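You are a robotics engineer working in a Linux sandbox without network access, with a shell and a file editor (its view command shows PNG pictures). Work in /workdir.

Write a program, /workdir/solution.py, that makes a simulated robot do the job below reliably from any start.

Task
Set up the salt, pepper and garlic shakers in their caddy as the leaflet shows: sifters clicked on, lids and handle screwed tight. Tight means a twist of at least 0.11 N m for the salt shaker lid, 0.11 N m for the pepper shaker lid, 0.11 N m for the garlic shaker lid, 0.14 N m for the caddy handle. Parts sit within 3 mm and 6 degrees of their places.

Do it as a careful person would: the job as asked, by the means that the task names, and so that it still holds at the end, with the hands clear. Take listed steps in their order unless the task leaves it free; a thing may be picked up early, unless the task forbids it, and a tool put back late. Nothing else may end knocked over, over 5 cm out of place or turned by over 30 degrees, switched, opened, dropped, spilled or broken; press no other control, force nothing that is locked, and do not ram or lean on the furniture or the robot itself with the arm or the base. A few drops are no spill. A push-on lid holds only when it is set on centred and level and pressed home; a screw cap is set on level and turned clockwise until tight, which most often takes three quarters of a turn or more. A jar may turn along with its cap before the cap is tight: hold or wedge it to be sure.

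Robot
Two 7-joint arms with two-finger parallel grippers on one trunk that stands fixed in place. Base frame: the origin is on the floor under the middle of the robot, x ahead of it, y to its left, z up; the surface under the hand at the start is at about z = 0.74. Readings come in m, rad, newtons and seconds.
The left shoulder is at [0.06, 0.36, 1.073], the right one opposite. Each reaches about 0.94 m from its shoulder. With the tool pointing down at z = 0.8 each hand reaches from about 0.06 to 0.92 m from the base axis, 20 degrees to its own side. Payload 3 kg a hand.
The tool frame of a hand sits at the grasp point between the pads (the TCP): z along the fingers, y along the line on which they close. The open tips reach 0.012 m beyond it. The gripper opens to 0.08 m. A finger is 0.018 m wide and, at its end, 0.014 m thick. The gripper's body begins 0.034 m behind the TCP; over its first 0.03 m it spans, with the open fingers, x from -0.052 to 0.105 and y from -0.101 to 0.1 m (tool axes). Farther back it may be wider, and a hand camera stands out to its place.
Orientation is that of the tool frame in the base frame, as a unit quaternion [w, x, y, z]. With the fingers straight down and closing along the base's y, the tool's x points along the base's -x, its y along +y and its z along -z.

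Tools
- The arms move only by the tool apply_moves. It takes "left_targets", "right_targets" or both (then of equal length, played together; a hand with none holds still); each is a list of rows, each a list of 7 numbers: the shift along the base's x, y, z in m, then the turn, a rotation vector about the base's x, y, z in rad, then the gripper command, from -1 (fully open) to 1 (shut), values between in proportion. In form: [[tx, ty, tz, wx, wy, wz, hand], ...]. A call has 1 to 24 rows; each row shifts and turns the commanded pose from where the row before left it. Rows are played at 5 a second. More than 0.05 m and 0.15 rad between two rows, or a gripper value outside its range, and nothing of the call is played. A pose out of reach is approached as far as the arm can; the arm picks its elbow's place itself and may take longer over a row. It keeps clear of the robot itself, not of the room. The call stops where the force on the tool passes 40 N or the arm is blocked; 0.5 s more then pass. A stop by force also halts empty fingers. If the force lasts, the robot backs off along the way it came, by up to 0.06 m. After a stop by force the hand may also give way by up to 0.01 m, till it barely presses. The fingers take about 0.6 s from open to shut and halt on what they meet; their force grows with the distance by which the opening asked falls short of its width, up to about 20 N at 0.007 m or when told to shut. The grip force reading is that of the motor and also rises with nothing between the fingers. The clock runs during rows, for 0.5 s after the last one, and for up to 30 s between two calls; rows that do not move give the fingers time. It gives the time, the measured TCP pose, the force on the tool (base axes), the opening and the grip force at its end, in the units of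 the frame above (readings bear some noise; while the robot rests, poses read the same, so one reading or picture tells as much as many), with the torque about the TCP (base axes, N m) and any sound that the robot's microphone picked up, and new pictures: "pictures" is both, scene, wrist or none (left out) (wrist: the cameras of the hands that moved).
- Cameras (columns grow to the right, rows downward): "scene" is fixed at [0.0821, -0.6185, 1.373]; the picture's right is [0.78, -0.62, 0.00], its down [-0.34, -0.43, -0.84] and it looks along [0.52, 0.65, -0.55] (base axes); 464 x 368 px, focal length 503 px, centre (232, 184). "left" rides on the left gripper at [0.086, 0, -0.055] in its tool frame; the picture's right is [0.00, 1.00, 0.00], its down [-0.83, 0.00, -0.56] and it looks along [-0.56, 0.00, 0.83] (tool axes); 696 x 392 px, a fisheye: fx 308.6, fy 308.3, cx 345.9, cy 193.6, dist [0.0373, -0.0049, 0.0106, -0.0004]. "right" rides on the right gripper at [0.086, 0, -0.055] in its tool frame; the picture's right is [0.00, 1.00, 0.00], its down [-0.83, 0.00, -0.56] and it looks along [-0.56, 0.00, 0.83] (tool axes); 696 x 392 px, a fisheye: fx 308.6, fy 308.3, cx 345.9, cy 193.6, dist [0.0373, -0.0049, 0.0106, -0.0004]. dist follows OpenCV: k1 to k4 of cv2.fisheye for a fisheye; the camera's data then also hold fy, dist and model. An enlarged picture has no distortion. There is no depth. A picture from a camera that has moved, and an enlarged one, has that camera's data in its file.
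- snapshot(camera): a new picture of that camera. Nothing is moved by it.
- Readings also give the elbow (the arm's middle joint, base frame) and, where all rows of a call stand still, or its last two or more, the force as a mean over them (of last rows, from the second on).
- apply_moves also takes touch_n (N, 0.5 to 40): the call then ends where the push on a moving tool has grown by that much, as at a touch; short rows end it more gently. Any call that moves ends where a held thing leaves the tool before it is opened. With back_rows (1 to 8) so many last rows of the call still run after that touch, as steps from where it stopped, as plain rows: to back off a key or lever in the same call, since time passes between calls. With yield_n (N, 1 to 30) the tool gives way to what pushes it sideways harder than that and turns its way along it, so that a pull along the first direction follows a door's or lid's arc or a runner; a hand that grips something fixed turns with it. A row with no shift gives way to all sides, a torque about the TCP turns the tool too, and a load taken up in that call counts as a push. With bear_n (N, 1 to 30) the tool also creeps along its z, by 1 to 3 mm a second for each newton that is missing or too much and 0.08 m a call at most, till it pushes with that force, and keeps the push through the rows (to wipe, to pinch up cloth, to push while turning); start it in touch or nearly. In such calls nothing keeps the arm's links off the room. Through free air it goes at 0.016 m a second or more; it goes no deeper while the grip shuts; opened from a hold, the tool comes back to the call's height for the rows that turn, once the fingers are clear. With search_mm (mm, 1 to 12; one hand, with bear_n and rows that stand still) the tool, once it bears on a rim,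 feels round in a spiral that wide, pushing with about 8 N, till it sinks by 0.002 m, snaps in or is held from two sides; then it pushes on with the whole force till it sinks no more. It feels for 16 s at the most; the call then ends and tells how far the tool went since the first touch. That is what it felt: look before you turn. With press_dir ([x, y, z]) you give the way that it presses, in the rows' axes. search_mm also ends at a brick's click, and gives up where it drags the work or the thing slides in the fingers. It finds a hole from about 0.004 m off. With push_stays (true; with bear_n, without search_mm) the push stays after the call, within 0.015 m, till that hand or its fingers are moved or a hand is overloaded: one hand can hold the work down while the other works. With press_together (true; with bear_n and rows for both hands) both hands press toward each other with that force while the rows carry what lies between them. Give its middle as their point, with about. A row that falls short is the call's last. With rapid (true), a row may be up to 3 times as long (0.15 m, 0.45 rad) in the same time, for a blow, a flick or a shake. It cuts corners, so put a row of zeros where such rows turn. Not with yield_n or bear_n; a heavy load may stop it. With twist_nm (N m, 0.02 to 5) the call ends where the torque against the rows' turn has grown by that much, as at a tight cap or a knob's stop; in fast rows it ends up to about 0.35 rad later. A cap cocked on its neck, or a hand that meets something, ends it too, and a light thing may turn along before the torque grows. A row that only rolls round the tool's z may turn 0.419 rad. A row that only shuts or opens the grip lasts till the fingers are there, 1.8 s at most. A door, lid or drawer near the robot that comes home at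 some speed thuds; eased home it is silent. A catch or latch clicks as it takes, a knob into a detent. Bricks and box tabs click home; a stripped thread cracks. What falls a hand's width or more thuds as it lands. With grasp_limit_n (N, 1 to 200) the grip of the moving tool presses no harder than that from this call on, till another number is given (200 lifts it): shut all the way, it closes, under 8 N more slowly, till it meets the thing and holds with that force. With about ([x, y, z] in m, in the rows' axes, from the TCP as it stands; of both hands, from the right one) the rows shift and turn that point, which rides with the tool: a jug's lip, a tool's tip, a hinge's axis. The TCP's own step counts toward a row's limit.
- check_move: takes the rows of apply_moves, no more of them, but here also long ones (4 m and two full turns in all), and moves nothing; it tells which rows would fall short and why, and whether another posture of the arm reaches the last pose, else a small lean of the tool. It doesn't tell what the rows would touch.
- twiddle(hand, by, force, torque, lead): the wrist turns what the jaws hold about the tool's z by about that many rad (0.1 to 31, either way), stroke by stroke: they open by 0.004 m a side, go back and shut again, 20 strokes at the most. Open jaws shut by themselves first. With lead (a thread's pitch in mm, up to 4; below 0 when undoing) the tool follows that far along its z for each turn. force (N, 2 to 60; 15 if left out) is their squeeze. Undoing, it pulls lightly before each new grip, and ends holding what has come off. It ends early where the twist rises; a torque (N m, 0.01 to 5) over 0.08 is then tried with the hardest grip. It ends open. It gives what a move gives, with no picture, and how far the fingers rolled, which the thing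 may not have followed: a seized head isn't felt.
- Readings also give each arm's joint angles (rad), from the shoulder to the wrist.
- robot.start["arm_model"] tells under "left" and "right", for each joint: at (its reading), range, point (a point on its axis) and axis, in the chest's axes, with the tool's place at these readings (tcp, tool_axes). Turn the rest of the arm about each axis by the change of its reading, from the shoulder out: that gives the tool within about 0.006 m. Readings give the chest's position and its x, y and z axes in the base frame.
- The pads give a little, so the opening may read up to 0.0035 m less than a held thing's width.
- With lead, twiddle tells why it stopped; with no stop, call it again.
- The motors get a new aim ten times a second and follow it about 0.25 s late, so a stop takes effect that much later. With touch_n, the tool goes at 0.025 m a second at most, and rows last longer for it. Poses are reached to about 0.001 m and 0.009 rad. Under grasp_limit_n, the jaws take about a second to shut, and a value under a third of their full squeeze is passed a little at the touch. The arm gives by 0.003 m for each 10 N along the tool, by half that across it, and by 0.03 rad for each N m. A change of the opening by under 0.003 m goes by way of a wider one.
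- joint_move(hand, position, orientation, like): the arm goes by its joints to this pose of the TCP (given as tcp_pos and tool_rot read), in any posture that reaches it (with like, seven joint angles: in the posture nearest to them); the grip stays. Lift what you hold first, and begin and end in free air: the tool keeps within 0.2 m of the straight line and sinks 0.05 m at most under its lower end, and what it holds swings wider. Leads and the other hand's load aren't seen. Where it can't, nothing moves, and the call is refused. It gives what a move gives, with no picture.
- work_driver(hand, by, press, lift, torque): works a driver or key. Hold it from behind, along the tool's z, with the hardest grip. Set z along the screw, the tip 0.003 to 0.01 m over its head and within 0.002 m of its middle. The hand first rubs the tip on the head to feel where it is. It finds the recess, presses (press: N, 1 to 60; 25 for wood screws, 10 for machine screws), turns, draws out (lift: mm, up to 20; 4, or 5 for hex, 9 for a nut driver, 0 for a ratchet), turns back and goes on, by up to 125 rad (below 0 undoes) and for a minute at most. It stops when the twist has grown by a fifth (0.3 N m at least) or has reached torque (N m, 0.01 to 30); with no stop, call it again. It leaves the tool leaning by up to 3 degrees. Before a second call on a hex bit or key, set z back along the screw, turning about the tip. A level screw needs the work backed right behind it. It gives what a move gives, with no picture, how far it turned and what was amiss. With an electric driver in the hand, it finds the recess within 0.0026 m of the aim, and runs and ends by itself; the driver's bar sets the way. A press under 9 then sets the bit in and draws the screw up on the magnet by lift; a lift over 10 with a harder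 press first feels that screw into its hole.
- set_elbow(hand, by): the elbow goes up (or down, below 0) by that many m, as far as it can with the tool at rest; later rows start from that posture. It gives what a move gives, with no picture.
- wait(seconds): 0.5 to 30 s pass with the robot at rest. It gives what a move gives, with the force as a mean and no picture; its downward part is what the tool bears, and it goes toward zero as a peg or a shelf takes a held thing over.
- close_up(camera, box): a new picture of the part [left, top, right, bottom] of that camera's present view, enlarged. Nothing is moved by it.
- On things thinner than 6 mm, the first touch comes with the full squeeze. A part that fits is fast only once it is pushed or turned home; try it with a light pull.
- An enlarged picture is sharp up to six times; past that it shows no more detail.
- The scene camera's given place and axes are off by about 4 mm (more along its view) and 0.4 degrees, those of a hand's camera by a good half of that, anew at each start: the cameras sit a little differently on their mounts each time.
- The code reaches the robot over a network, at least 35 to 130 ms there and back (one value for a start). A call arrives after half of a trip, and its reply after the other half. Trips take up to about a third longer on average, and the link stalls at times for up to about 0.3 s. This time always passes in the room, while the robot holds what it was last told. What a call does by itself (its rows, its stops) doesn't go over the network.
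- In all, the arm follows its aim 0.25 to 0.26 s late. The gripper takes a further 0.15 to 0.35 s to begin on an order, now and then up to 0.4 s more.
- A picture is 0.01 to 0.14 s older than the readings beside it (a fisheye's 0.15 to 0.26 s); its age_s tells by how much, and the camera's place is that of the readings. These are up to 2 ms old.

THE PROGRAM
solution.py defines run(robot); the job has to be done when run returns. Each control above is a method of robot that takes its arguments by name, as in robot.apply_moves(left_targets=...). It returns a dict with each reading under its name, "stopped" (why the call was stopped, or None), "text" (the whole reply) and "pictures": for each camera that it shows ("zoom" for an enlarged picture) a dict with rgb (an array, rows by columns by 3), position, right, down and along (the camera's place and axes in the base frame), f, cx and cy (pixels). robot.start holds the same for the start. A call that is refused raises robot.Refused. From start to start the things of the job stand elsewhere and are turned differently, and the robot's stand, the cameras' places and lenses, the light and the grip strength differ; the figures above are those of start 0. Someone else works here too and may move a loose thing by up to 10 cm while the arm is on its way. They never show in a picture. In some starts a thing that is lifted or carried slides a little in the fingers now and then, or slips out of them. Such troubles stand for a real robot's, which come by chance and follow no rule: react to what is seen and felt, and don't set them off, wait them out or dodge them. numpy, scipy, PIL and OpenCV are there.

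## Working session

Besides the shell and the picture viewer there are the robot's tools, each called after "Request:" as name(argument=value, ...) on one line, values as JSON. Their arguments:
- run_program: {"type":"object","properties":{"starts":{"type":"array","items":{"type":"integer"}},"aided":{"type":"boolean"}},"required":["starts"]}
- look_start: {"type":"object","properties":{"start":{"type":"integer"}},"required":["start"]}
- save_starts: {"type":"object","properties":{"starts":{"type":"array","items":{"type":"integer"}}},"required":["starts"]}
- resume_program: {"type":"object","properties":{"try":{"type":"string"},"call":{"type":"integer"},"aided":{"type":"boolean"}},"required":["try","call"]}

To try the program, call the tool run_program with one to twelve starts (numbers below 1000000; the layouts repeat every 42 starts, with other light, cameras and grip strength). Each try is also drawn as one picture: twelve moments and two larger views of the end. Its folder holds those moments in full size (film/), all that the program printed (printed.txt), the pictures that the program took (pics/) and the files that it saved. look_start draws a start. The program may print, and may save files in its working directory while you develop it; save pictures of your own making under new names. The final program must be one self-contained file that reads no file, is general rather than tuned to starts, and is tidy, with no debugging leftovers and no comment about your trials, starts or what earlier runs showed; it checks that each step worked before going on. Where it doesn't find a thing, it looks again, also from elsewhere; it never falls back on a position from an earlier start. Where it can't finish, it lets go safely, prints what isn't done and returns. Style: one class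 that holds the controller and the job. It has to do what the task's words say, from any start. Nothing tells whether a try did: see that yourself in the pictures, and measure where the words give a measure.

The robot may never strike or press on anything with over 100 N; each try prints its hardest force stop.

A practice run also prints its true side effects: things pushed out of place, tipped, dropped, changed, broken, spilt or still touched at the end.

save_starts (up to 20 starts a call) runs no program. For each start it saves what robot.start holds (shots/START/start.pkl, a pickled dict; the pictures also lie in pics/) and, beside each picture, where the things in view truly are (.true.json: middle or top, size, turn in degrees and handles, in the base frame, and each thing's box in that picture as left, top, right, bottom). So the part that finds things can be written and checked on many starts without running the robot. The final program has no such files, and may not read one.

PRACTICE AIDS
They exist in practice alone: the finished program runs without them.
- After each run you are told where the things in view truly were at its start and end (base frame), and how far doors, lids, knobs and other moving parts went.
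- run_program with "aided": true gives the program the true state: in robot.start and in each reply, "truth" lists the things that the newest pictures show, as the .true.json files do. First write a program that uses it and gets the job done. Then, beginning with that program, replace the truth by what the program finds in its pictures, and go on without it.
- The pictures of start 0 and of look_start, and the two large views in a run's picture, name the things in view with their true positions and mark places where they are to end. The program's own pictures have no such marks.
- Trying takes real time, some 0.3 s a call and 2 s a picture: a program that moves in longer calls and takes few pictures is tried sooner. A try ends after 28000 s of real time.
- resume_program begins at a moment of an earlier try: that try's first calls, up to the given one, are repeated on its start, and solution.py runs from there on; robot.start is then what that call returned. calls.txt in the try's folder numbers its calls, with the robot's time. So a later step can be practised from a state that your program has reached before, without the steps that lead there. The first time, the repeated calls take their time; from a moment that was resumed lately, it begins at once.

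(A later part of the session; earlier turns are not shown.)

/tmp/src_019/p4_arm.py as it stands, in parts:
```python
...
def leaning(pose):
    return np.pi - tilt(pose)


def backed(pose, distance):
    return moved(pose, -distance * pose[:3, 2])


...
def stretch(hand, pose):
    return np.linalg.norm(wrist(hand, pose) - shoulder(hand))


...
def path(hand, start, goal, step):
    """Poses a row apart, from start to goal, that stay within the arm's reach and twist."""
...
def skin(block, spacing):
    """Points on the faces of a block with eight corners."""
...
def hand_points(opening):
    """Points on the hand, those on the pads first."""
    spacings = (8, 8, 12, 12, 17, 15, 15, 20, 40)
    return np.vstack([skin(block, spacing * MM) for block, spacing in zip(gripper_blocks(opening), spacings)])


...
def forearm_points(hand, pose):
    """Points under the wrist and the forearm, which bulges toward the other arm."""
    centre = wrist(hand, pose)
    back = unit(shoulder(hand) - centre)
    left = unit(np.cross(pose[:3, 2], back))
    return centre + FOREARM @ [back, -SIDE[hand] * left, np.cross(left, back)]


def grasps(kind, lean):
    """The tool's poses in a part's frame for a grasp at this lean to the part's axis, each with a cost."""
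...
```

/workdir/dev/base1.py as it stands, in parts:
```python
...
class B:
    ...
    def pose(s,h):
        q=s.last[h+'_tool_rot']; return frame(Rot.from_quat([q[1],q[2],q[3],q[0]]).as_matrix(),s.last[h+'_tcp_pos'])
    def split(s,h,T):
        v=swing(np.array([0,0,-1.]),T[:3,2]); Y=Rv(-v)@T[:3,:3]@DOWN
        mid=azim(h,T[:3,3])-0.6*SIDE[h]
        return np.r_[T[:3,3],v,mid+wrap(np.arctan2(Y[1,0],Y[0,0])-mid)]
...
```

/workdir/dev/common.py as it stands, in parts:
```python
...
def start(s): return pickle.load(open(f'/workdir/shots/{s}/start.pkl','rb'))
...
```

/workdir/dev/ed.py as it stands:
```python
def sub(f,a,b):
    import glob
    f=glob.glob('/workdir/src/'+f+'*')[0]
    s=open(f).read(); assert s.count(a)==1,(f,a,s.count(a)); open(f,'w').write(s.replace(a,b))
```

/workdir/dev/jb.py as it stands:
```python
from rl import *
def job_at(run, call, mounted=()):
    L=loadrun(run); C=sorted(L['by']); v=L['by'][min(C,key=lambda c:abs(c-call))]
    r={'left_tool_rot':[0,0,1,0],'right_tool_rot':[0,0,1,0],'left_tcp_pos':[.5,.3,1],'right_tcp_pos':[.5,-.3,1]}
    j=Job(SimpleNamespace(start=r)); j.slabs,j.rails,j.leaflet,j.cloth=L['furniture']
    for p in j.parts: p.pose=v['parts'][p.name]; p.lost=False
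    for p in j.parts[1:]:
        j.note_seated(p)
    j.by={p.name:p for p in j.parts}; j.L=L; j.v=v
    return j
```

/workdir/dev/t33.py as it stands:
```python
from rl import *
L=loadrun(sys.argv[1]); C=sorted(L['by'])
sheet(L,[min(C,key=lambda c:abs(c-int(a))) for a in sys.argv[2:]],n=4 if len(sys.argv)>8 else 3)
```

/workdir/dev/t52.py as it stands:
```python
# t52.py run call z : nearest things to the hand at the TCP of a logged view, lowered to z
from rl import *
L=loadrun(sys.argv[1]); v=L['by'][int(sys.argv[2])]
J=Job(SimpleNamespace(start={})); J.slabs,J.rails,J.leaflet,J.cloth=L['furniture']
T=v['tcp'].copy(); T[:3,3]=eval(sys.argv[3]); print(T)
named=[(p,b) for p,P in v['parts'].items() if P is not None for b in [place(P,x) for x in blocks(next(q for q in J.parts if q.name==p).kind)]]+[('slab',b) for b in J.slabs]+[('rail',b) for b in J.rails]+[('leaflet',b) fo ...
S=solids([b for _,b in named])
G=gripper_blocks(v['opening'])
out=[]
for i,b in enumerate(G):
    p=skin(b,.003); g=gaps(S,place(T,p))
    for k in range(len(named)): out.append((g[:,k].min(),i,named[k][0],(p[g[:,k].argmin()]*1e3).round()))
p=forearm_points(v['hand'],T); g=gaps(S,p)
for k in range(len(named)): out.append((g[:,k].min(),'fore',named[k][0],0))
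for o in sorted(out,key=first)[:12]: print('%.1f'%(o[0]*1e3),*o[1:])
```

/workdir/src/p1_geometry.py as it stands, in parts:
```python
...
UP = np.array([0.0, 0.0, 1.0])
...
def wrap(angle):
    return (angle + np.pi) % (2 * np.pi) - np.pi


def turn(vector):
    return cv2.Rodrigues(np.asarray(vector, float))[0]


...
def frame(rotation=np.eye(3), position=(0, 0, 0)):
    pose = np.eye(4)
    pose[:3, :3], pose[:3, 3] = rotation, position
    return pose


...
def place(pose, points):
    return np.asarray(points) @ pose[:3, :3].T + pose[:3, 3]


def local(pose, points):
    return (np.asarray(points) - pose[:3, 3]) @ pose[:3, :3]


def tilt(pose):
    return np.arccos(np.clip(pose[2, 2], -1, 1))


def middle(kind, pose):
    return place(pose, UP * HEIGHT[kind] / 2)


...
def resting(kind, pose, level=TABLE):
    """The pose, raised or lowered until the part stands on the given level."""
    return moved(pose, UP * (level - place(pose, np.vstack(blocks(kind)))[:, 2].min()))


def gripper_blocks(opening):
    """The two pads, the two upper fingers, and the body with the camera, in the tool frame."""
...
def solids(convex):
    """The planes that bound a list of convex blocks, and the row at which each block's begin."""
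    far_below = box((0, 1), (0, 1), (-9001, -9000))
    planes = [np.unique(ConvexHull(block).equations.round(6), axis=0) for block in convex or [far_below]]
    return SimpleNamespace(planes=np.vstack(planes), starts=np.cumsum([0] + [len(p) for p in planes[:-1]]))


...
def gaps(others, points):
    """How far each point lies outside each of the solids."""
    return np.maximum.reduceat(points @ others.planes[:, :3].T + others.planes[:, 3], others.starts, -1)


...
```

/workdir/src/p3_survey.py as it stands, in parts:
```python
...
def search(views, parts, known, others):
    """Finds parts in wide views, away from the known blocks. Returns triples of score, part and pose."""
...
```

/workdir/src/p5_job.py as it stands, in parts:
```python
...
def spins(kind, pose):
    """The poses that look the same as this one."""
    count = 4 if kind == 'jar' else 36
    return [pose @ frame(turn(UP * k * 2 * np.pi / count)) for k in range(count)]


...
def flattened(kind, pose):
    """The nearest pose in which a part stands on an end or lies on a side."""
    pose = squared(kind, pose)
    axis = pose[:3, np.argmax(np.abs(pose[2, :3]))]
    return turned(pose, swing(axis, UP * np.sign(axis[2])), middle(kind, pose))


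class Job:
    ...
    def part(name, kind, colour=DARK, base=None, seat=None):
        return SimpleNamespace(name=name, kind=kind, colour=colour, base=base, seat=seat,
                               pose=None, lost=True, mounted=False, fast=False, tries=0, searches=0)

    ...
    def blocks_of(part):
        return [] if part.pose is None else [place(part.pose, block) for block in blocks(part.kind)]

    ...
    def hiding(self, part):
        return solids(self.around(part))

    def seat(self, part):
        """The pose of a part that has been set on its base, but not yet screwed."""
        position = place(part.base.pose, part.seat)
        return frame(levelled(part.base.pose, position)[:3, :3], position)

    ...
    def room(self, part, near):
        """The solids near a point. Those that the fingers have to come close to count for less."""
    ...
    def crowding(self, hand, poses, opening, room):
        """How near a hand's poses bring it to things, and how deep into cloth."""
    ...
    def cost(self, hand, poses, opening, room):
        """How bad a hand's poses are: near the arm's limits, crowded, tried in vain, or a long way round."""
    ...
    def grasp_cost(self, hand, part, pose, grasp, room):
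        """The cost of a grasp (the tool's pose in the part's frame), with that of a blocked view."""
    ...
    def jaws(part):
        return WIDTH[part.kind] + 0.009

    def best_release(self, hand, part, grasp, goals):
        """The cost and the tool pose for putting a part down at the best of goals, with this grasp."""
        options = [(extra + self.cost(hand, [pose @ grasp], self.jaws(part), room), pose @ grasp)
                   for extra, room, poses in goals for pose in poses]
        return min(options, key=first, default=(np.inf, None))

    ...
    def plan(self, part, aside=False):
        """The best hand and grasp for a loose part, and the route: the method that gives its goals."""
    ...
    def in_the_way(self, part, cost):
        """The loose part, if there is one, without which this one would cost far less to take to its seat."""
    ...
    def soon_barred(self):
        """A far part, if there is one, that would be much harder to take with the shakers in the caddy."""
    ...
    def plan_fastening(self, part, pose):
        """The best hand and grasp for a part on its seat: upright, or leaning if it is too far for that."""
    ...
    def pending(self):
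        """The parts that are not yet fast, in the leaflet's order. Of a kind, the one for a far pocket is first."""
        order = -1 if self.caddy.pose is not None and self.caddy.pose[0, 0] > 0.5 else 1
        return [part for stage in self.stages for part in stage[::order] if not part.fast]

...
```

```bash
cd /workdir && sed -n 13,50p runs/028_start123/log.txt | cut -c1-190; echo; sed -n 13,60p runs/028_start145/log.txt | cut -c1-190
```

```text
#9 [10] advance ======== salt shaker
  #9 plan salt shaker c2.9 left seat_goals h65.0 lam-0 lean0 tw1.22 st0.429  
  #9 plan caddy handle c5.9 right standing_goals h108.5 lam23 lean22 tw-0.38 st0.689  1.5s
  #9 plan caddy handle c5.9 right standing_goals h108.5 lam23 lean22 tw-0.38 st0.689  1.6s
#9 [10] approach salt shaker
   #11 [44] joint_m right p[0.3594, -0.42, 1.05] F[-0.6, 0.3, -0.8] M[0.01, 0.04, 0.0] w0.0804 
  #14 inspect at(571.0 304.0 795.0) t0.0 ERR(0.0 -0.0 0.0) tt0 ty-162.0 s0.79 
  #14 plan salt shaker c1.8 left seat_goals h65.0 lam-0 lean0 tw1.21 st0.429  
  #16 inspect at(571.1 304.1 795.0) t0.0 ERR(0.1 0.1 0.0) tt0 ty-162.0 s0.88 
   #17 [52] apply_m left p[0.5699, 0.3034, 0.8218] F[0.2, -0.2, 0.7] M[0.01, 0.0, 0.01] w0.0548 
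   #18 [53] apply_m left p[0.5724, 0.3038, 0.8129] F[0.0, 0.4, 0.2] M[-0.03, -0.03, 0.04] w0.0548 
  #18 reach_for off(1.3 -0.3 -1.1)  
  #19 set_grip 0.0458  
   #21 [57] apply_m left p[0.5723, 0.3038, 0.9137] F[-2.0, 0.2, 0.7] M[-0.08, -0.13, 0.01] w0.0 stopped in row 4 (left hand): the held thing left the tool
!! #21 [57] note: the salt shaker slipped out of the fingers best 0.00
  #22 set_grip 0.0121  
#22 [58] advance ======== salt shaker
  #24 find salt shaker  at(571.6 303.1 795.0) t0.0 ERR(-0.4 0.1 -0.0) tt0 ty-160.0 s0.57 
  #24 plan salt shaker c1.9 left seat_goals h65.0 lam-0 lean0 tw-0.32 st0.430  
  #24 plan caddy handle c5.9 right standing_goals h108.5 lam23 lean22 tw-0.38 st0.689  1.5s
  #24 plan caddy handle c5.9 right standing_goals h108.5 lam23 lean22 tw-0.38 st0.689  1.6s
#24 [61] approach salt shaker
  #27 inspect at(571.7 303.5 795.0) t0.0 ERR(-0.3 0.5 0.0) tt0 ty-160.0 s0.78 
  #27 plan salt shaker c1.4 left seat_goals h65.0 lam-0 lean0 tw-0.32 st0.430  
  #29 inspect at(571.8 303.6 795.0) t0.0 ERR(-0.2 0.6 0.0) tt0 ty-160.0 s0.86 
   #30 [73] apply_m left p[0.572, 0.3011, 0.8215] F[-0.9, 0.3, -0.2] M[-0.01, -0.01, -0.03] w0.055 
   #31 [74] apply_m left p[0.5716, 0.3045, 0.8142] F[-0.5, 0.4, 0.1] M[0.01, -0.05, -0.01] w0.055 
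  #31 reach_for off(-0.2 0.9 0.2)  
  #32 set_grip 0.0458  
  #36 measure_held True at(618.8 107.9 942.0) t0.3 ERR(-0.2 -0.1 0.0) tt0 ty180.0 tcp-in-part(-1.2 -0.1 65.1) axis[ 0.0095  0.0016 -1.    ] s0.80 
  #37 refit True caddy at(627.3 36.3 761.4) t0.0 ERR(0.3 0.3 -0.6) tt0 ty-90.0 s0.78 
   #39 [83] apply_m left p[0.6186, 0.1085, 0.8482] F[-0.3, 1.1, -1.9] M[-0.01, -0.01, 0.0] w0.0458 
   #40 [86] apply_m left p[0.6174, 0.1101, 0.8164] F[-0.7, -0.6, 0.0] M[-0.1, 0.04, -0.02] w0.0458 stopped in row 2 (left hand): touch
  #40 lower True off(-1.3 0.5 0.9)  
  #41 set_grip 0.0788  
  #43 refit True salt shaker at(617.9 109.3 797.2) t0.2 ERR(-0.1 0.3 0.2) tt0 ty180.0 s0.76 
  #43 check_seated at(617.9 109.3 797.2) t0.2 ERR(-0.1 0.3 0.2) tt0 ty180.0 misfit(1.3 0.8) True s0.76 
#43 [89] advance ======== pepper shaker

#9 [11] advance ======== salt shaker
  #9 plan salt shaker c3.0 left seat_goals h65.0 lam-0 lean19 tw2.61 st0.579  
  #9 plan garlic sifter c19.7 right standing_goals h18.4 lam15 lean14 tw-1.32 st0.696  4.8s
  #9 plan garlic sifter c19.8 right standing_goals h18.4 lam15 lean14 tw-1.32 st0.696  5.3s
#9 [11] approach salt shaker
   #11 [45] joint_m right p[0.3596, -0.4201, 1.0503] F[0.4, -0.4, 0.2] M[-0.01, -0.01, -0.02] w0.0802 
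  #14 inspect at(754.2 382.8 790.4) t19.3 ERR(0.2 -0.2 0.4) tt19 ty-65.0 s0.77 
  #14 plan salt shaker c1.7 left seat_goals h65.0 lam-0 lean19 tw2.60 st0.585  
  #16 inspect at(754.1 382.8 790.6) t19.4 ERR(0.1 -0.2 0.6) tt19 ty-65.0 s0.84 
   #17 [54] apply_m left p[0.7504, 0.3913, 0.817] F[0.2, -0.1, 0.2] M[0.0, 0.01, -0.04] w0.0549 
   #18 [55] apply_m left p[0.7515, 0.3888, 0.8079] F[0.0, 0.5, -0.7] M[0.01, 0.0, -0.05] w0.0549 
  #18 reach_for off(0.2 0.4 -0.6)  
  #19 set_grip 0.0458  
   #21 [60] apply_m left p[0.7477, 0.3713, 0.9642] F[0.2, 1.2, 0.1] M[0.05, 0.01, 0.03] w0.0002 stopped in row 8 (left hand): the held thing left the tool
!! #21 [60] note: the salt shaker slipped out of the fingers best 0.00
  #22 set_grip 0.0118  
#22 [61] advance ======== salt shaker
  #24 find salt shaker LOST at(750.1 365.7 946.8) t18.3 ERR(-22.9 2.7 152.8) tt40 ty-63.0 s0.74 
!! #26 [70] inspect: the salt shaker is not where it was best 0.10
   #27 [72] joint_m right p[0.5998, -0.2194, 1.0499] F[0.0, 1.1, -0.6] M[0.01, 0.0, 0.02] w0.0802 
  #36 survey 
      caddy  at(638.0 128.3 762.0) t0.0 ERR(-2.0 -0.7 0.0) tt0 ty179.0
      salt shaker  at(776.7 349.1 793.9) t25.2 ERR(3.7 -13.9 -0.1) tt40 ty-63.0
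      pepper shaker  at(636.3 420.7 760.7) t90.8 ERR(-1.7 0.7 -2.3) tt90 ty21.0
      garlic shaker  at(666.7 264.6 795.0) t0.0 ERR(-1.3 -0.4 0.0) tt0 ty-43.0
      salt sifter  at(796.4 180.6 745.5) t0.0 ERR(-2.6 -1.4 0.5) tt0 ty-76.0
      pepper sifter  at(521.5 -24.4 745.5) t0.0 ERR(-1.5 -0.4 0.5) tt0 ty-26.0
      garlic sifter  at(793.0 -11.6 743.2) t2.5 ERR(-1.0 0.4 -1.8) tt0 ty-64.0
      salt shaker lid  at(515.9 -114.3 753.5) t0.0 ERR(-1.1 -0.3 0.5) tt0 ty76.0
      pepper shaker lid  at(474.2 108.0 753.5) t0.0 ERR(-1.8 0.0 0.5) tt0 ty72.0
      garlic shaker lid  at(638.6 -232.7 762.5) t0.0 ERR(-1.4 -0.7 0.5) tt0 ty5.0
      caddy handle  at(727.2 19.6 801.5) t0.0 ERR(-1.8 -0.4 0.5) tt0 ty72.0 s0.82 23.0s
  #36 plan salt shaker c4.3 left seat_goals h65.0 lam7 lean20 tw1.08 st0.693  
  #36 plan garlic sifter c16.5 left standing_goals h18.4 lam15 lean14 tw1.25 st0.708  4.2s
  #36 plan garlic sifter c16.5 left standing_goals h18.4 lam15 lean14 tw1.25 st0.708  4.3s
#36 [83] approach salt shaker
   #38 [117] joint_m right p[0.3598, -0.42, 1.0501] F[0.6, 0.2, 0.3] M[0.0, 0.02, 0.03] w0.0802 
  #41 inspect at(772.6 362.3 793.8) t39.9 ERR(-0.4 -0.7 -0.2) tt40 ty-63.0 s0.85 
  #41 plan salt shaker c6.8 left standing_goals h65.0 lam38 lean17 tw-0.14 st0.686  
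  #44 inspect at(773.0 361.9 793.3) t39.2 ERR(-0.0 -1.1 -0.7) tt40 ty-63.0 s0.79 
  #44 inspect at(772.6 362.3 793.7) t40.0 ERR(-0.4 -0.7 -0.3) tt40 ty-63.0 s0.87 
  #44 plan salt shaker c6.5 left standing_goals h65.0 lam38 lean17 tw-0.14 st0.686  
  #46 inspect at(772.6 362.3 793.7) t40.0 ERR(-0.4 -0.7 -0.3) tt40 ty-63.0 s0.87 
   #47 [130] apply_m left p[0.7866, 0.3579, 0.8156] F[0.6, 1.1, -0.2] M[-0.01, 0.0, -0.01] w0.0543 
   #48 [131] apply_m left p[0.7823, 0.3571, 0.8091] F[-0.2, -0.4, 0.8] M[0.0, 0.0, 0.01] w0.0543 
  #48 reach_for off(-1.0 0.7 0.8)  
  #49 set_grip 0.0458  
  #53 measure_held True at(379.8 -99.3 941.0) t0.3 ERR(-0.2 -1.3 1.0) tt0 ty-90.0 tcp-in-part(-2.4 -0.1 64.4) axis[-0.6019 -0.0021 -0.7986] s0.72 
```

```bash
cd /workdir && python dev/t33.py 028_start145 160 161 163 218 219 221; cd dev; python t52.py 028_start145 163 '(0.7963,0.1818,0.762)' | tail -12 | head -5;  python t52.py 028_start145 221 '(0.7869,-0.0121,0.7861)' | tail -12 | head -5; python t52.py 028_start137 177 '(0.9227,-0.1834,0.7697)' | tail -12 | head -5; grep -A14 '^#176 \[377\] approach' ../runs/028_start145/log.txt | cut -c1-170
```

```text
0.3 2 rail [ 11.  42. -17.]
4.5 0 salt sifter [-1. 22.  7.]
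4.8 1 salt sifter [ -1. -22.  12.]
5.7 0 slab [ 9. 37. 12.]
5.7 0 rail [ 9. 37. 12.]
-2.5 4 caddy handle [ 23.  37. -81.]
8.0 4 caddy handle [ 23.  34. -55.]
8.3 7 caddy handle [ 35.  15. -94.]
12.4 7 caddy handle [ 44.  15. -65.]
17.1 8 caddy handle [  47.   12. -110.]
-3.3 5 rail [-54. -10. -48.]
3.3 0 pepper shaker lid [-6. 26. 13.]
3.9 4 rail [-23. -70. -34.]
4.4 1 leaflet [  9. -40.  12.]
5.1 1 pepper shaker lid [  1. -26.   2.]
#176 [377] approach salt sifter
  #179 inspect at(797.9 181.7 745.5) t0.0 ERR(-1.1 -0.3 0.5) tt0 ty-76.0 s0.74 
  #179 plan salt sifter c20.4 left seat_goals h14.5 lam-0 lean0 tw1.03 st0.680  4.3s
  #181 inspect at(797.8 181.6 745.5) t0.0 ERR(-1.2 -0.4 0.5) tt0 ty-76.0 s0.85 
   #182 [396] apply_m left p[0.7989, 0.1818, 0.7639] F[0.7, 0.0, 0.5] M[0.02, 0.0, 0.0] w0.0401 
   #183 [397] apply_m left p[0.7976, 0.1808, 0.7537] F[0.3, 0.4, -0.8] M[0.03, -0.01, -0.01] w0.0401 
  #183 reach_for off(-0.2 -0.8 -0.8)  
  #184 set_grip 0.034  
  #188 measure_held True at(711.8 135.3 899.9) t0.7 ERR(0.8 -0.7 -1.1) tt0 ty-108.0 tcp-in-part(-1.1 -1.5 15.2) axis[-0.0164  0.0033 -0.9999] s0.60 
  #189 refit True salt shaker at(710.8 136.8 797.1) t0.2 ERR(-0.2 -0.2 0.1) tt0 ty-92.0 s0.76 
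   #191 [405] apply_m left p[0.7097, 0.1385, 0.8635] F[0.2, -0.1, 0.8] M[0.0, 0.0, 0.01] w0.034 
   #192 [407] apply_m left p[0.7092, 0.1367, 0.8551] F[0.3, -0.1, 0.0] M[-0.01, 0.0, 0.01] w0.034 stopped in row 2 (left hand): touch
   #193 [408] apply_m left p[0.7098, 0.1374, 0.849] F[0.9, -0.1, 4.7] M[-0.05, 0.08, -0.02] w0.034  heard: snap
  #193 lower True off(0.5 -0.3 -0.7)  
  #194 set_grip 0.0797  
```

View /workdir/v/a.png

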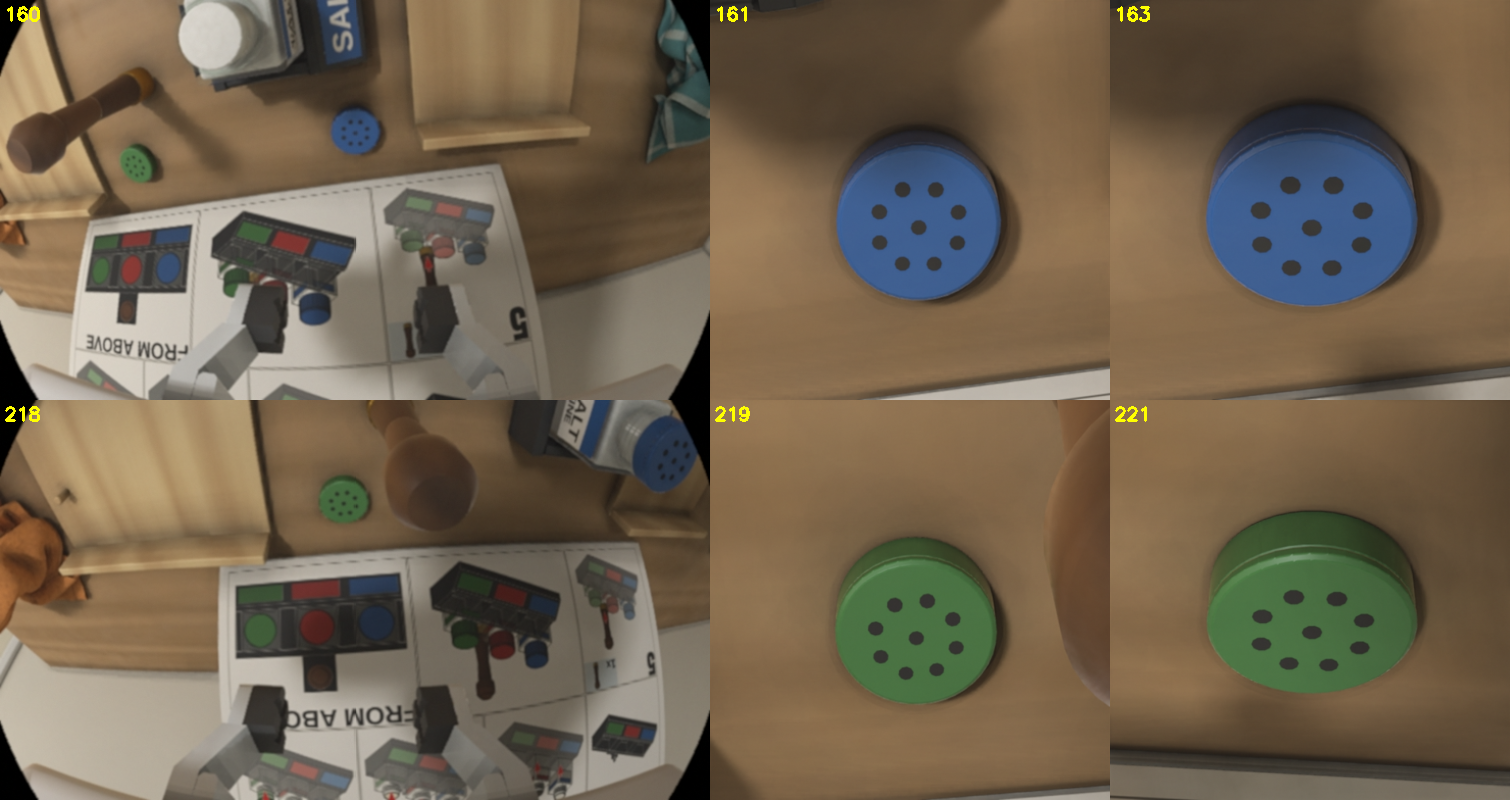

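```bash
cd /workdir && cat dev/held.sh; grep -l 'left the tool' runs/*/log.txt runs/*/printed.txt 2>/dev/null; ls -d runs/* | wc -l; python - <<'E'
import glob,re,numpy as np
for f in sorted(glob.glob('/workdir/runs/0[12]*/log.txt')):
    cur='';out=[];h=None
    for l in open(f):
        m=re.search(r'plan (.*?) c[\d.]+ \w+ \w+ h([-\d.]+) lam(-?\d+)',l)
        if m: last=(m[1],float(m[2]),int(m[3]))
        m=re.search(r'#(\d+) measure_held True.*tcp-in-part\((\S+) (\S+) (\S+)\) axis\[\s*(\S+)\s+(\S+)\s+(\S+)\s*\]',l)
        if m:
            dz=float(m[4])-last[1]; ang=np.degrees(np.arccos(np.clip(-float(m[7]),-1,1)))-abs(last[2])
            if abs(dz)>3 or abs(ang)>6: out.append(f'#{m[1]} {last[0].replace(" shaker","")} dz{dz:.0f} a{ang:.0f}')
    if out: print(f.split('/')[-2],'; '.join(out)[:230])
E
```

```text
R="009_start0 009_start13 009_start24 013_start10"; (OMP_NUM_THREADS=1 python t34.py $R >/tmp/a.txt & OMP_NUM_THREADS=1 python t34.py 013_start11 013_start34 013_start35 > /tmp/b.txt; wait; cat /tmp/a.txt /tmp/b.txt)
runs/028_start123/log.txt
runs/028_start145/log.txt
91
013_start35 #39 garlic dz6 a14; #47 garlic dz5 a14; #55 garlic dz5 a14; #63 garlic dz7 a19; #67 garlic dz7 a19; #76 garlic dz10 a28
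015_start58 #23 salt dz3 a2; #30 salt dz3 a2; #37 salt dz3 a2; #44 salt dz3 a2; #48 salt dz3 a2; #228 garlic dz5 a3; #234 garlic dz5 a2; #240 garlic dz5 a2; #246 garlic dz5 a2; #251 garlic dz5 a2; #257 garlic dz5 a2; #262 garlic dz5 a2; #267 
015_start76 #76 pepper dz6 a1; #343 caddy handle dz5 a0; #350 caddy handle dz5 a1
016_start50 #225 caddy handle dz6 a0
016_start58 #30 salt dz3 a0; #87 salt sifter dz4 a-3; #257 pepper lid dz10 a2
019_start103 #266 garlic lid dz3 a3
019_start97 #42 pepper dz6 a2; #229 caddy handle dz-4 a-2
022_start112 #60 pepper dz6 a1; #97 salt dz5 a0
022_start118 #118 garlic sifter dz6 a0
028_start136 #61 garlic dz3 a1
028_start139 #42 pepper dz5 a1
028_start143 #68 pepper dz6 a-0; #95 garlic dz4 a0
028_start145 #70 salt dz32 a1; #74 salt dz32 a1; #151 garlic dz11 a2
```

```bash
cd /workdir && sed -n 61,95p runs/028_start145/log.txt | cut -c1-200; echo; grep -B7 -A7 'lower False' runs/028_start143/log.txt | cut -c1-200
```

```text
   #55 [142] apply_m left p[0.3801, -0.0968, 0.809] F[-0.3, 0.2, -1.7] M[0.0, 0.0, -0.01] w0.0458 
   #56 [143] apply_m left p[0.3791, -0.098, 0.805] F[-0.1, -0.2, -0.2] M[-0.11, 0.07, -0.01] w0.0458 stopped in row 2 (left hand): touch
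  #56 lower True off(-0.8 -0.4 0.6)  
  #57 set_grip 0.0789  
#58 [146] advance ======== salt shaker
  #58 plan salt shaker c1.0 left seat_goals h65.0 lam-0 lean1 tw0.18 st0.474  
  #58 plan garlic sifter c16.8 left standing_goals h18.4 lam15 lean14 tw1.25 st0.708  3.9s
  #58 plan garlic sifter c16.5 left standing_goals h18.4 lam15 lean14 tw1.25 st0.708  4.4s
#58 [146] approach salt shaker
  #61 inspect at(379.1 -97.6 786.0) t0.0 ERR(0.1 0.4 0.0) tt0 ty-90.0 s0.78 
  #61 plan salt shaker c0.4 left seat_goals h65.0 lam-0 lean0 tw0.18 st0.474  
  #63 inspect at(379.1 -97.9 786.0) t0.0 ERR(0.1 0.1 -0.0) tt0 ty-90.0 s0.78 
   #64 [163] apply_m left p[0.3786, -0.0973, 0.8125] F[-0.1, 0.1, -1.1] M[-0.02, 0.03, 0.0] w0.0551 
   #65 [163] apply_m left p[0.3794, -0.0979, 0.8047] F[-0.4, 0.5, 0.7] M[0.0, -0.04, 0.04] w0.0551 
  #65 reach_for off(0.3 -0.0 -0.3)  
  #66 set_grip 0.0457  
  #70 measure_held True at(709.7 134.9 907.9) t1.4 ERR(0.7 -0.1 0.9) tt2 ty-91.0 tcp-in-part(-0.9 -0.2 96.7) axis[-0.0026  0.0193 -0.9998] s0.78 
  #71 refit True caddy at(639.5 130.3 762.1) t0.0 ERR(-0.5 1.3 0.1) tt0 ty179.0 s0.91 
  #74 measure_held True at(711.4 138.8 940.5) t1.2 ERR(0.4 0.8 0.5) tt0 ty-91.0 tcp-in-part(-1.1 0.1 96.7) axis[-0.0155  0.0056 -0.9999] s0.77 
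  #75 refit True caddy at(639.4 130.6 762.2) t0.0 ERR(-0.6 1.6 0.2) tt0 ty179.0 s0.91 
   #77 [175] apply_m left p[0.711, 0.1395, 0.8822] F[0.1, 1.2, -2.6] M[-0.04, 0.05, -0.02] w0.029 
   #78 [177] apply_m left p[0.712, 0.1389, 0.862] F[1.8, -0.6, -2.4] M[0.01, -0.22, 0.05] w0.029 stopped in row 2 (left hand): touch
   #79 [179] apply_m left p[0.7125, 0.138, 0.8489] F[1.8, -0.3, -1.5] M[-0.01, -0.28, 0.06] w0.029 stopped in row 1 (left hand): touch
  #79 lower True off(0.8 -1.2 1.0)  
  #80 set_grip 0.0794  
  #82 refit True salt shaker at(711.4 137.5 797.3) t0.3 ERR(0.4 0.5 0.3) tt0 ty-92.0 s0.75 
  #82 check_seated at(711.4 137.5 797.3) t0.3 ERR(0.4 0.5 0.3) tt0 ty-92.0 misfit(0.6 0.1) True s0.75 
#82 [182] advance ======== pepper shaker
  #82 plan pepper shaker c12.7 left lying_goals h28.0 lam-112 lean22 tw-0.32 st0.539  1.4s
  #82 plan garlic sifter c16.4 left standing_goals h18.4 lam15 lean14 tw1.25 st0.708  4.4s
  #82 plan garlic sifter c16.4 left standing_goals h18.4 lam15 lean14 tw1.25 st0.708  4.7s
#82 [182] approach pepper shaker
  #85 inspect at(637.7 423.2 762.7) t87.9 ERR(-0.3 3.2 -0.3) tt90 ty21.0 s0.77 
  #85 plan pepper shaker c12.8 left lying_goals h28.0 lam-112 lean25 tw-0.28 st0.531  1.4s
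  #87 inspect at(636.9 421.9 763.0) t90.0 ERR(-1.1 1.9 0.0) tt90 ty21.0 s0.78 

  #55 reach_for off(-1.1 -0.5 0.5)  
  #56 set_grip 0.0456  
  #60 measure_held True at(675.7 30.1 941.3) t0.1 ERR(-0.3 0.1 0.3) tt0 ty-90.0 tcp-in-part(-0.2 -0.0 65.8) axis[ 0.2595  0.0015 -0.9657] s0.78 
  #61 refit True caddy at(683.9 31.4 762.4) t0.0 ERR(0.9 0.4 0.4) tt0 ty-90.0 s0.80 
   #63 [143] apply_m left p[0.676, 0.0317, 0.8515] F[-0.3, 0.6, -1.3] M[-0.03, -0.04, -0.02] w0.0457 
   #64 [145] apply_m left p[0.6753, 0.0317, 0.8228] F[-0.3, 0.6, 1.0] M[-0.02, -0.04, -0.03] w0.0457 stopped in row 2 (left hand): touch
   #65 [146] apply_m left p[0.6753, 0.0319, 0.8228] F[-0.7, 0.1, 0.3] M[-0.03, -0.03, -0.02] w0.0457 stopped in row 1 (left hand): touch
  #65 lower False off(0.5 0.4 5.6)  
  #68 measure_held True at(676.6 32.0 933.7) t0.5 ERR(-0.4 0.0 0.7) tt0 ty-89.0 tcp-in-part(-0.3 0.0 71.4) axis[ 0.2507 -0.002  -0.9681] s0.75 
  #69 refit True caddy at(683.9 31.6 762.5) t0.0 ERR(0.9 0.6 0.5) tt0 ty-90.0 s0.81 
   #71 [151] apply_m left p[0.6744, 0.0329, 0.8563] F[-0.3, -0.1, -1.0] M[0.04, 0.0, 0.01] w0.0457 
   #72 [154] apply_m left p[0.6749, 0.0312, 0.8232] F[-0.4, 0.2, -1.3] M[-0.02, 0.01, 0.03] w0.0457 stopped in row 2 (left hand): touch
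  #72 lower True off(0.0 -0.6 0.3)  
  #73 set_grip 0.0786  
  #75 refit True pepper shaker at(673.7 31.0 797.2) t0.1 ERR(-0.3 -0.0 0.2) tt0 ty-89.0 s0.75 
--
  #82 reach_for off(0.2 0.1 0.3)  
  #83 set_grip 0.0457  
  #87 measure_held True at(677.1 -39.1 939.1) t0.6 ERR(0.1 -0.1 0.1) tt1 ty-90.0 tcp-in-part(-0.2 -0.0 64.8) axis[ 0.0034  0.0084 -1.    ] s0.80 
  #88 refit True caddy at(683.1 31.1 762.0) t0.0 ERR(0.1 0.1 0.0) tt0 ty-90.0 s0.84 
   #90 [182] apply_m left p[0.6748, -0.0404, 0.8485] F[0.8, 0.3, -2.2] M[-0.02, 0.0, 0.0] w0.0455 
   #91 [184] apply_m left p[0.6751, -0.0408, 0.8204] F[0.4, 0.5, 0.1] M[-0.01, 0.04, 0.03] w0.0455 stopped in row 2 (left hand): touch
   #92 [185] apply_m left p[0.6751, -0.0408, 0.8204] F[0.0, 0.9, 0.7] M[-0.03, 0.05, 0.01] w0.0455 stopped in row 1 (left hand): touch
  #92 lower False off(0.1 0.0 4.6)  
  #95 measure_held True at(675.5 -41.2 935.3) t0.5 ERR(-0.5 -0.2 0.3) tt0 ty-89.0 tcp-in-part(-0.3 -0.0 69.0) axis[-0.0005  0.002  -1.    ] s0.79 
  #96 refit True caddy at(683.3 31.1 761.9) t0.0 ERR(0.3 0.1 -0.1) tt0 ty-90.0 s0.86 
   #98 [190] apply_m left p[0.6759, -0.041, 0.8535] F[0.9, -0.5, -0.8] M[0.0, -0.01, -0.01] w0.0455 
   #99 [192] apply_m left p[0.6761, -0.0404, 0.8201] F[-0.2, -0.9, 0.4] M[-0.02, -0.01, -0.02] w0.0455 stopped in row 2 (left hand): touch
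  #99 lower True off(0.9 0.3 0.2)  
  #100 set_grip 0.0787  
  #102 refit True garlic shaker at(676.0 -40.4 798.0) t0.1 ERR(-0.0 0.6 1.0) tt0 ty-90.0 s0.76 
```

```bash
cd /workdir && cp -r src /tmp/src_028 && cat > dev/t61.py <<'E'
# offline planner over all layouts, with dense clearances
from jb import *
import re
runs={}
for f in sorted(glob.glob('/workdir/runs/0[12]*/log.pkl')):
    r=f.split('/')[-2]
    if r[:3] in('016','019','022','028','015'): runs[int(re.search(r'start(\d+)',r)[1])%42]=r
def dense(j,p,h,T,op,back=(0,.02,.04,.07)):
    things=[(q.name,b) for q in j.parts if q is not p for b in j.blocks_of(q)]+[('rail',b) for b in j.rails]+[('leaf',b) for b in j.leaflet]
    S=solids([b for _,b in things]); pts=np.vstack([skin(b,.004) for b in gripper_blocks(op)])
    g=np.min([gaps(S,np.vstack([place(backed(T,d),pts),forearm_points(h,backed(T,d))])).min(0) for d in back],0)
    return g.min()*1e3,things[g.argmin()][0]
for s in (map(int,sys.argv[1:]) if __name__=='__main__' else []):
    if s not in runs: print('no run',s); continue
    j=job_at(runs[s],13); n=0; t00=time.time(); out=[]
    for p in j.parts: p.mounted=p.fast=False
    for p0 in j.pending():
        for k in range(9):
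            p=p0; n+=1
            pl=j.plan(p); ob=(j.soon_barred() if p.kind=="jar" else None) or (j.in_the_way(p,pl.cost) if pl.cost>14 else None)
            if ob: out.append(f'   aside {ob.name} for {p.name} {pl.cost:.1f}'); p=ob; pl=j.plan(p,True)
            if pl.hand is None: out.append('  NO WAY '+p.name); break
            h,g,route=pl.hand,pl.grasp,pl.route
            Tt=p.pose@g; g1=dense(j,p,h,Tt,j.jaws(p))
            c2,rel=j.best_release(h,p,g,route(p)); g2=dense(j,p,h,rel,j.jaws(p),(0,))
            if min(g1[0],g2[0])<3.5 or pl.cost>20: out.append(f"   {p.name:18s} t{np.degrees(tilt(p.pose)):3.0f} {h:5s} {route.__name__[:5]} c{pl.cost:.1f} h{g[2,3]*1e3:.0f} lam{np.degrees(np.arctan2(-g[2,0],-g[2,2])):4.0f} lean{np.degrees(leaning(Tt)):3.0f} st{stretch(h,Tt):.3f} gap {g1[0]:.1f} {g1[1]} | put {g2[0]:.1f} {g2[1]}")
            p.pose=rel@np.linalg.inv(g)
            if route!=j.seat_goals: p.pose=resting(p.kind,flattened(p.kind,p.pose))
            j.active=h
            if route==j.seat_goals:
                p.mounted=True
                if p.kind!='jar': j.plan_fastening(p,j.seat(p))
                break
        else: out.append('  LOOP '+p0.name)
    print(f'layout {s} {runs[s]} carries {n} {time.time()-t00:.0f}s',*out,sep='\n',flush=True)
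E
cd dev; (OMP_NUM_THREADS=1 timeout 560 python t61.py $(seq 0 2 41) > /tmp/old0.txt 2>&1 & OMP_NUM_THREADS=1 timeout 560 python t61.py $(seq 1 2 41) > /tmp/old1.txt 2>&1; wait); cat /tmp/old0.txt /tmp/old1.txt
```

```text
layout 0 028_start126 carries 14 43s
layout 2 016_start44 carries 12 107s
layout 4 016_start46 carries 12 127s
layout 6 016_start48 carries 10 32s
layout 8 016_start50 carries 10 70s
layout 10 028_start136 carries 12 47s
layout 12 016_start54 carries 12 39s
layout 14 019_start98 carries 10 34s
   pepper shaker lid  t  0 right seat_ c7.9 h18 lam  -0 lean  0 st0.703 gap 2.6 rail | put 8.9 pepper sifter
layout 1 016_start43 carries 14 54s
layout 3 016_start45 carries 10 33s
layout 5 016_start47 carries 10 27s
layout 7 016_start49 carries 10 38s
layout 9 016_start51 carries 11 42s
   salt sifter        t  4 right stand c25.6 h19 lam  30 lean 26 st0.715 gap -0.0 rail | put 31.4 pepper shaker lid
layout 11 028_start137 carries 11 90s
   salt shaker lid    t  0 right seat_ c7.9 h28 lam -15 lean 15 st0.700 gap 1.8 caddy handle | put 8.8 salt sifter
   pepper shaker lid  t  0 right stand c18.7 h29 lam -38 lean 37 st0.715 gap -1.8 rail | put 24.6 garlic sifter
layout 13 028_start139 carries 10 30s
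layout 15 019_start99 carries 10 38s
layout 17 028_start143 carries 11 88s
   aside caddy handle for pepper shaker 17.1
layout 19 028_start145 carries 12 81s
   salt sifter        t  0 left  seat_ c7.2 h14 lam  -0 lean  0 st0.679 gap -1.0 rail | put 6.3 salt shaker
   garlic sifter      t  2 left  seat_ c18.2 h18 lam  15 lean 14 st0.707 gap -10.7 caddy handle | put 6.1 garlic shaker
```

```bash
cd /workdir && python - <<'E'
import sys; sys.path.insert(0,'dev')
from ed import sub
sub('p4', """PAD_POINTS = 2""", """@cache
def hand_solids(opening):
    return solids(gripper_blocks(opening))


PAD_POINTS = 2""")
sub('p4', """        return [(at(65), 0), (at(73), 3)] if along > 0.8 else [(at(65), 0), (at(46), 0), (at(28), 0.3)]
""", """        if along > 0.8:
            return [(at(65), 0), (at(73), 3)]
        rolled = [(frame(turn(UP * roll)) @ at(height, 5), 5) for roll in (-0.17, 0.17) for height in (65, 28)]
        return [(at(65), 0), (at(46), 0), (at(28), 0.3), *rolled]
""")
sub('p5', """        room.margins = np.array([0.0015] * len(floor) + [0.005] * len(things))
""", """        room.firm = np.arange(len(floor + things)) >= len(floor)
        room.corners = np.vstack(floor + things)
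        room.owners = np.cumsum([0] + [len(block) for block in (floor + things)[:-1]])
""")
sub('p5', """        gap = gaps(room, points).min((0, 1))
""", """        poking = gaps(hand_solids(opening), np.array([local(pose, room.corners) for pose in poses])).min((0, 2))
        gap = np.minimum(gaps(room, points).min((0, 1)), np.minimum.reduceat(poking, room.owners))
        near = 4 * np.exp(-gap.clip(0) / 0.0015) + 5 * room.firm * np.exp(-gap.clip(0) / 0.0045) - 4000 * gap.clip(None, 0)
""")
sub('p5', """        return (4 * np.exp(-gap.clip(0) / room.margins).sum() + 4000 * (-gap).clip(0).sum()
                + 200 * sunk[:, :PAD_POINTS].max() + 150 * sunk.max())
""", """        return near.sum() + 200 * sunk[:, :PAD_POINTS].max() + 150 * sunk.max()
""")
sub('p5', """SimpleNamespace(cost=50, hand=None)""", """SimpleNamespace(cost=70, hand=None)""")
sub('p5', """min(self.jaws(part) - np.array([0, 0.004]),""", """min(self.jaws(part) + np.array([0, -0.004, 0.004]),""")
sub('p5', """        taken = np.linalg.inv(tcp) @ part.pose
""", """        taken = np.linalg.inv(tcp) @ part.pose
        taken = taken @ frame(turn(UP * wrap(4 * np.arctan2(taken[1, 1], taken[1, 0])) / 4))
""")
E
cd dev; OMP_NUM_THREADS=1 nohup python t61.py 22 19 11 9 14 17 16 18 20 24 26 28 30 32 34 36 38 40 0 2 4 > /tmp/new0.txt 2>&1 &
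cd /workdir/dev; OMP_NUM_THREADS=1 nohup python t61.py 21 23 25 27 29 31 33 35 37 39 41 1 3 5 7 13 15 6 8 10 12 > /tmp/new1.txt 2>&1 &
sleep 560; cat /tmp/new0.txt /tmp/new1.txt
```

```text
layout 22 028_start148 carries 12 104s
   pepper shaker      t 90 left  lying c40.0 h65 lam  90 lean 10 st0.677 gap -0.0 pepper shaker lid | put 28.5 garlic shaker
layout 19 028_start145 carries 13 105s
   salt sifter        t  0 left  seat_ c11.7 h14 lam  -0 lean  0 st0.679 gap -1.0 rail | put 6.3 salt shaker
   aside caddy handle for garlic sifter 36.5
layout 11 028_start137 carries 11 102s
   salt shaker lid    t  0 right seat_ c10.2 h28 lam  15 lean 15 st0.709 gap 2.7 caddy handle | put 8.8 salt sifter
   pepper shaker lid  t  0 right stand c23.6 h29 lam -38 lean 37 st0.715 gap -1.8 rail | put 21.4 garlic shaker
layout 9 016_start51 carries 10 49s
   salt sifter        t  4 right seat_ c30.8 h19 lam  30 lean 26 st0.715 gap -0.0 rail | put 6.1 salt shaker
layout 14 019_start98 carries 10 43s
layout 17 028_start143 carries 11 99s
   aside caddy handle for pepper shaker 17.7
layout 21 019_start105 carries 10 50s
layout 23 019_start107 carries 10 47s
layout 25 016_start67 carries 12 85s
layout 27 022_start111 carries 10 41s
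layout 29 022_start113 carries 10 35s
layout 31 022_start115 carries 10 42s
   pepper sifter      t 17 right seat_ c33.8 h18 lam  -7 lean 15 st0.717 gap 4.1 rail | put 5.8 pepper shaker
layout 33 022_start117 carries 11 43s
   aside garlic shaker lid for salt shaker 2.1
layout 35 022_start119 carries 13 171s
   aside caddy handle for garlic shaker 24.5
```

```bash
cd /workdir/dev && cat > t60.py <<'E'
from t61 import *
for run,call in (('028_start148',34),):
    j=job_at(run,call); p=j.by['pepper shaker']
    room=j.room(p,middle('jar',p.pose)); room.hiding=j.hiding(p)
    names=['table','slab','slab']+['own']*2
    for lean in np.radians([90,98,105,112,120]):
      for g,e in grasps('jar',lean):
        best=min(((j.grasp_cost('left',p,p.pose,s@g,room),k) for k,s in enumerate(spins('jar',np.eye(4)))))
        T=p.pose@spins('jar',np.eye(4))[best[1]]@g
        if best[0]>45: continue
        pts=place(T,hand_points(j.jaws(p))); G=gaps(room,pts).min(0); o=np.argsort(G)[:4]
        print(round(np.degrees(lean)),g[2,3].round(3),e,round(best[0],1),dense(j,p,'left',T,j.jaws(p)),o,G[o].round(4))
    print(len(G)); print(j.plan(j.by['pepper shaker lid'],True).cost)
E
OMP_NUM_THREADS=1 python t60.py
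```

```text
98 0.064 5 39.7 (np.float64(-0.9536140048578106), 'pepper shaker lid') [23 12 16  3] [-0.001   0.0005  0.0005  0.0015]
25
6.964845599311911
```

```bash
cd /workdir/dev && sed -i 's/if best\[0\]>45: continue/if best[0]>75: continue/' t60.py && cat >> t60.py <<'E'
    T=p.pose@spins('jar',np.eye(4))[0]
    for k in range(4):
      for gi in (3,4,5,6):
        T=p.pose@spins('jar',np.eye(4))[k]@grasps('jar',np.radians(98))[gi][0]
        if leaning(T)>.5: continue
        op=j.jaws(p); poses=[backed(T,d) for d in (0,.025,.07)]
        poking = gaps(hand_solids(op), np.array([local(pose, room.corners) for pose in poses])).min((0, 2)); pk=np.minimum.reduceat(poking, room.owners)
        pts=np.array([np.vstack([place(q,hand_points(op)),forearm_points('left',q)]) for q in poses]); G=gaps(room,pts).min((0,1))
        o=np.argsort(np.minimum(G,pk))[:6]; print(k,gi,stretch('left',T).round(3),j.cost('left',poses,op,room).round(1),j.crowding('left',poses,op,room).round(1),o,G[o]*1e3,pk[o]*1e3)
E
OMP_NUM_THREADS=1 python t60.py;  cat /tmp/new0.txt /tmp/new1.txt | tail -n +11 | grep -v "layout 2[13579]\|layout 3[13]"
```

```text
90 0.028 0.3 64.1 (np.float64(-5.220809224602496), 'leaf') [ 7  8  3 16] [-0.0052 -0.0052  0.0045  0.0059]
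98 0.046 0 63.4 (np.float64(-5.169822184524997), 'leaf') [ 7  8  3 16] [-0.0052 -0.0052  0.0045  0.0077]
98 0.028 0.3 49.8 (np.float64(-3.4477860782379244), 'leaf') [ 7  8  3 16] [-0.0034 -0.0034  0.0045  0.0071]
98 0.064 5 39.7 (np.float64(-0.9536140048578106), 'pepper shaker lid') [23 12 16  3] [-0.001   0.0005  0.0005  0.0015]
98 0.027 5 45.4 (np.float64(-3.6998636995928535), 'salt shaker') [16 12  3 17] [-0.0025  0.0005  0.0015  0.0031]
105 0.046 0 62.7 (np.float64(-4.993573048054922), 'leaf') [ 7  8  3 16] [-0.005  -0.005   0.0039  0.0064]
105 0.028 0.3 49.1 (np.float64(-3.2715369417678497), 'leaf') [ 7  8  3 16] [-0.0033 -0.0033  0.0039  0.0058]
105 0.064 5 63.1 (np.float64(-3.119305424961083), 'caddy') [12 16 23  3] [-0.0031 -0.0018 -0.0016  0.0014]
105 0.027 5 49.8 (np.float64(-3.4325651285963543), 'salt shaker') [16 12  3 17] [-0.0015 -0.      0.0014  0.0024]
112 0.028 0.3 63.1 (np.float64(-4.781536134743858), 'leaf') [ 7  8  3 16] [-0.0048 -0.0048  0.0045  0.0055]
112 0.063 5 73.2 (np.float64(-4.36268620546898), 'caddy') [12 16 23  3] [-0.0044 -0.0024 -0.0021  0.0013]
112 0.026 5 57.1 (np.float64(-3.8070803334931957), 'salt shaker') [16 12  3 17] [-0.0027 -0.0016  0.0013  0.0054]
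120 0.026 5 55.6 (np.float64(-4.871882483398982), 'caddy') [12 16  3  0] [-0.0049 -0.0026  0.0013  0.0051]
25
6.964845599311911
layout 14 019_start98 carries 10 43s
layout 17 028_start143 carries 11 99s
   aside caddy handle for pepper shaker 17.7
   pepper sifter      t 17 right seat_ c33.8 h18 lam  -7 lean 15 st0.717 gap 4.1 rail | put 5.8 pepper shaker
   aside garlic shaker lid for salt shaker 2.1
layout 35 022_start119 carries 13 171s
   aside caddy handle for garlic shaker 24.5
layout 37 022_start121 carries 10 51sTraceback (most recent call last):
  File "/workdir/dev/t60.py", line 22, in <module>
    o=np.argsort(np.minimum(G,pk))[:6]; print(k,gi,stretch('left',T).round(3),j.cost('left',poses,op,room).round(1),j.crowding('left',poses,op,room).round(1),o,G[o]*1e3,pk[o]*1e3)
                                                                              ^^^^^^^^^^^^^^^^^^^^^^^^^^^^^^^^^^
AttributeError: 'float' object has no attribute 'round'
```

```bash
cd /workdir && python - <<'E'
import sys; sys.path.insert(0,'dev')
from ed import sub
sub('p4', """        rolled = [(frame(turn(UP * roll)) @ at(height, 5), 5) for roll in (-0.17, 0.17) for height in (65, 28)]
""", """        rolled = [(frame(turn(UP * roll)) @ at(height, 25 * abs(roll)), 30 * abs(roll))
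                  for roll in (-0.16, -0.08, 0.08, 0.16) for height in (65, 28)]
""")
E
cd dev; head -14 t60.py | sed 's/>75/>40/' > t60b.py; OMP_NUM_THREADS=1 python t60b.py
```

```text
90 0.028 2.4 17.2 (np.float64(1.627159178944293), 'salt shaker') [ 7  8 16  3] [0.0022 0.0022 0.0024 0.0035]
98 0.065 2.4 34.8 (np.float64(-1.3607646290535216), 'pepper shaker lid') [23  7  8  3] [-0.0014  0.0006  0.0006  0.0034]
98 0.028 2.4 14.2 (np.float64(1.5071984973394903), 'salt shaker') [16  3  8  7] [0.0025 0.0034 0.0042 0.0042]
98 0.064 4.8 36.5 (np.float64(-1.093141690484585), 'pepper shaker lid') [23 12 16  3] [-0.0011  0.0006  0.0007  0.0019]
105 0.027 2.4 16.6 (np.float64(1.467725429279032), 'salt shaker') [16  3 12  8] [0.0031 0.0034 0.0035 0.0037]
112 0.027 2.4 22.3 (np.float64(0.9275127115319082), 'caddy') [ 7  8 16 12] [0.0019 0.0019 0.0024 0.0028]
25
6.964845599311911
```

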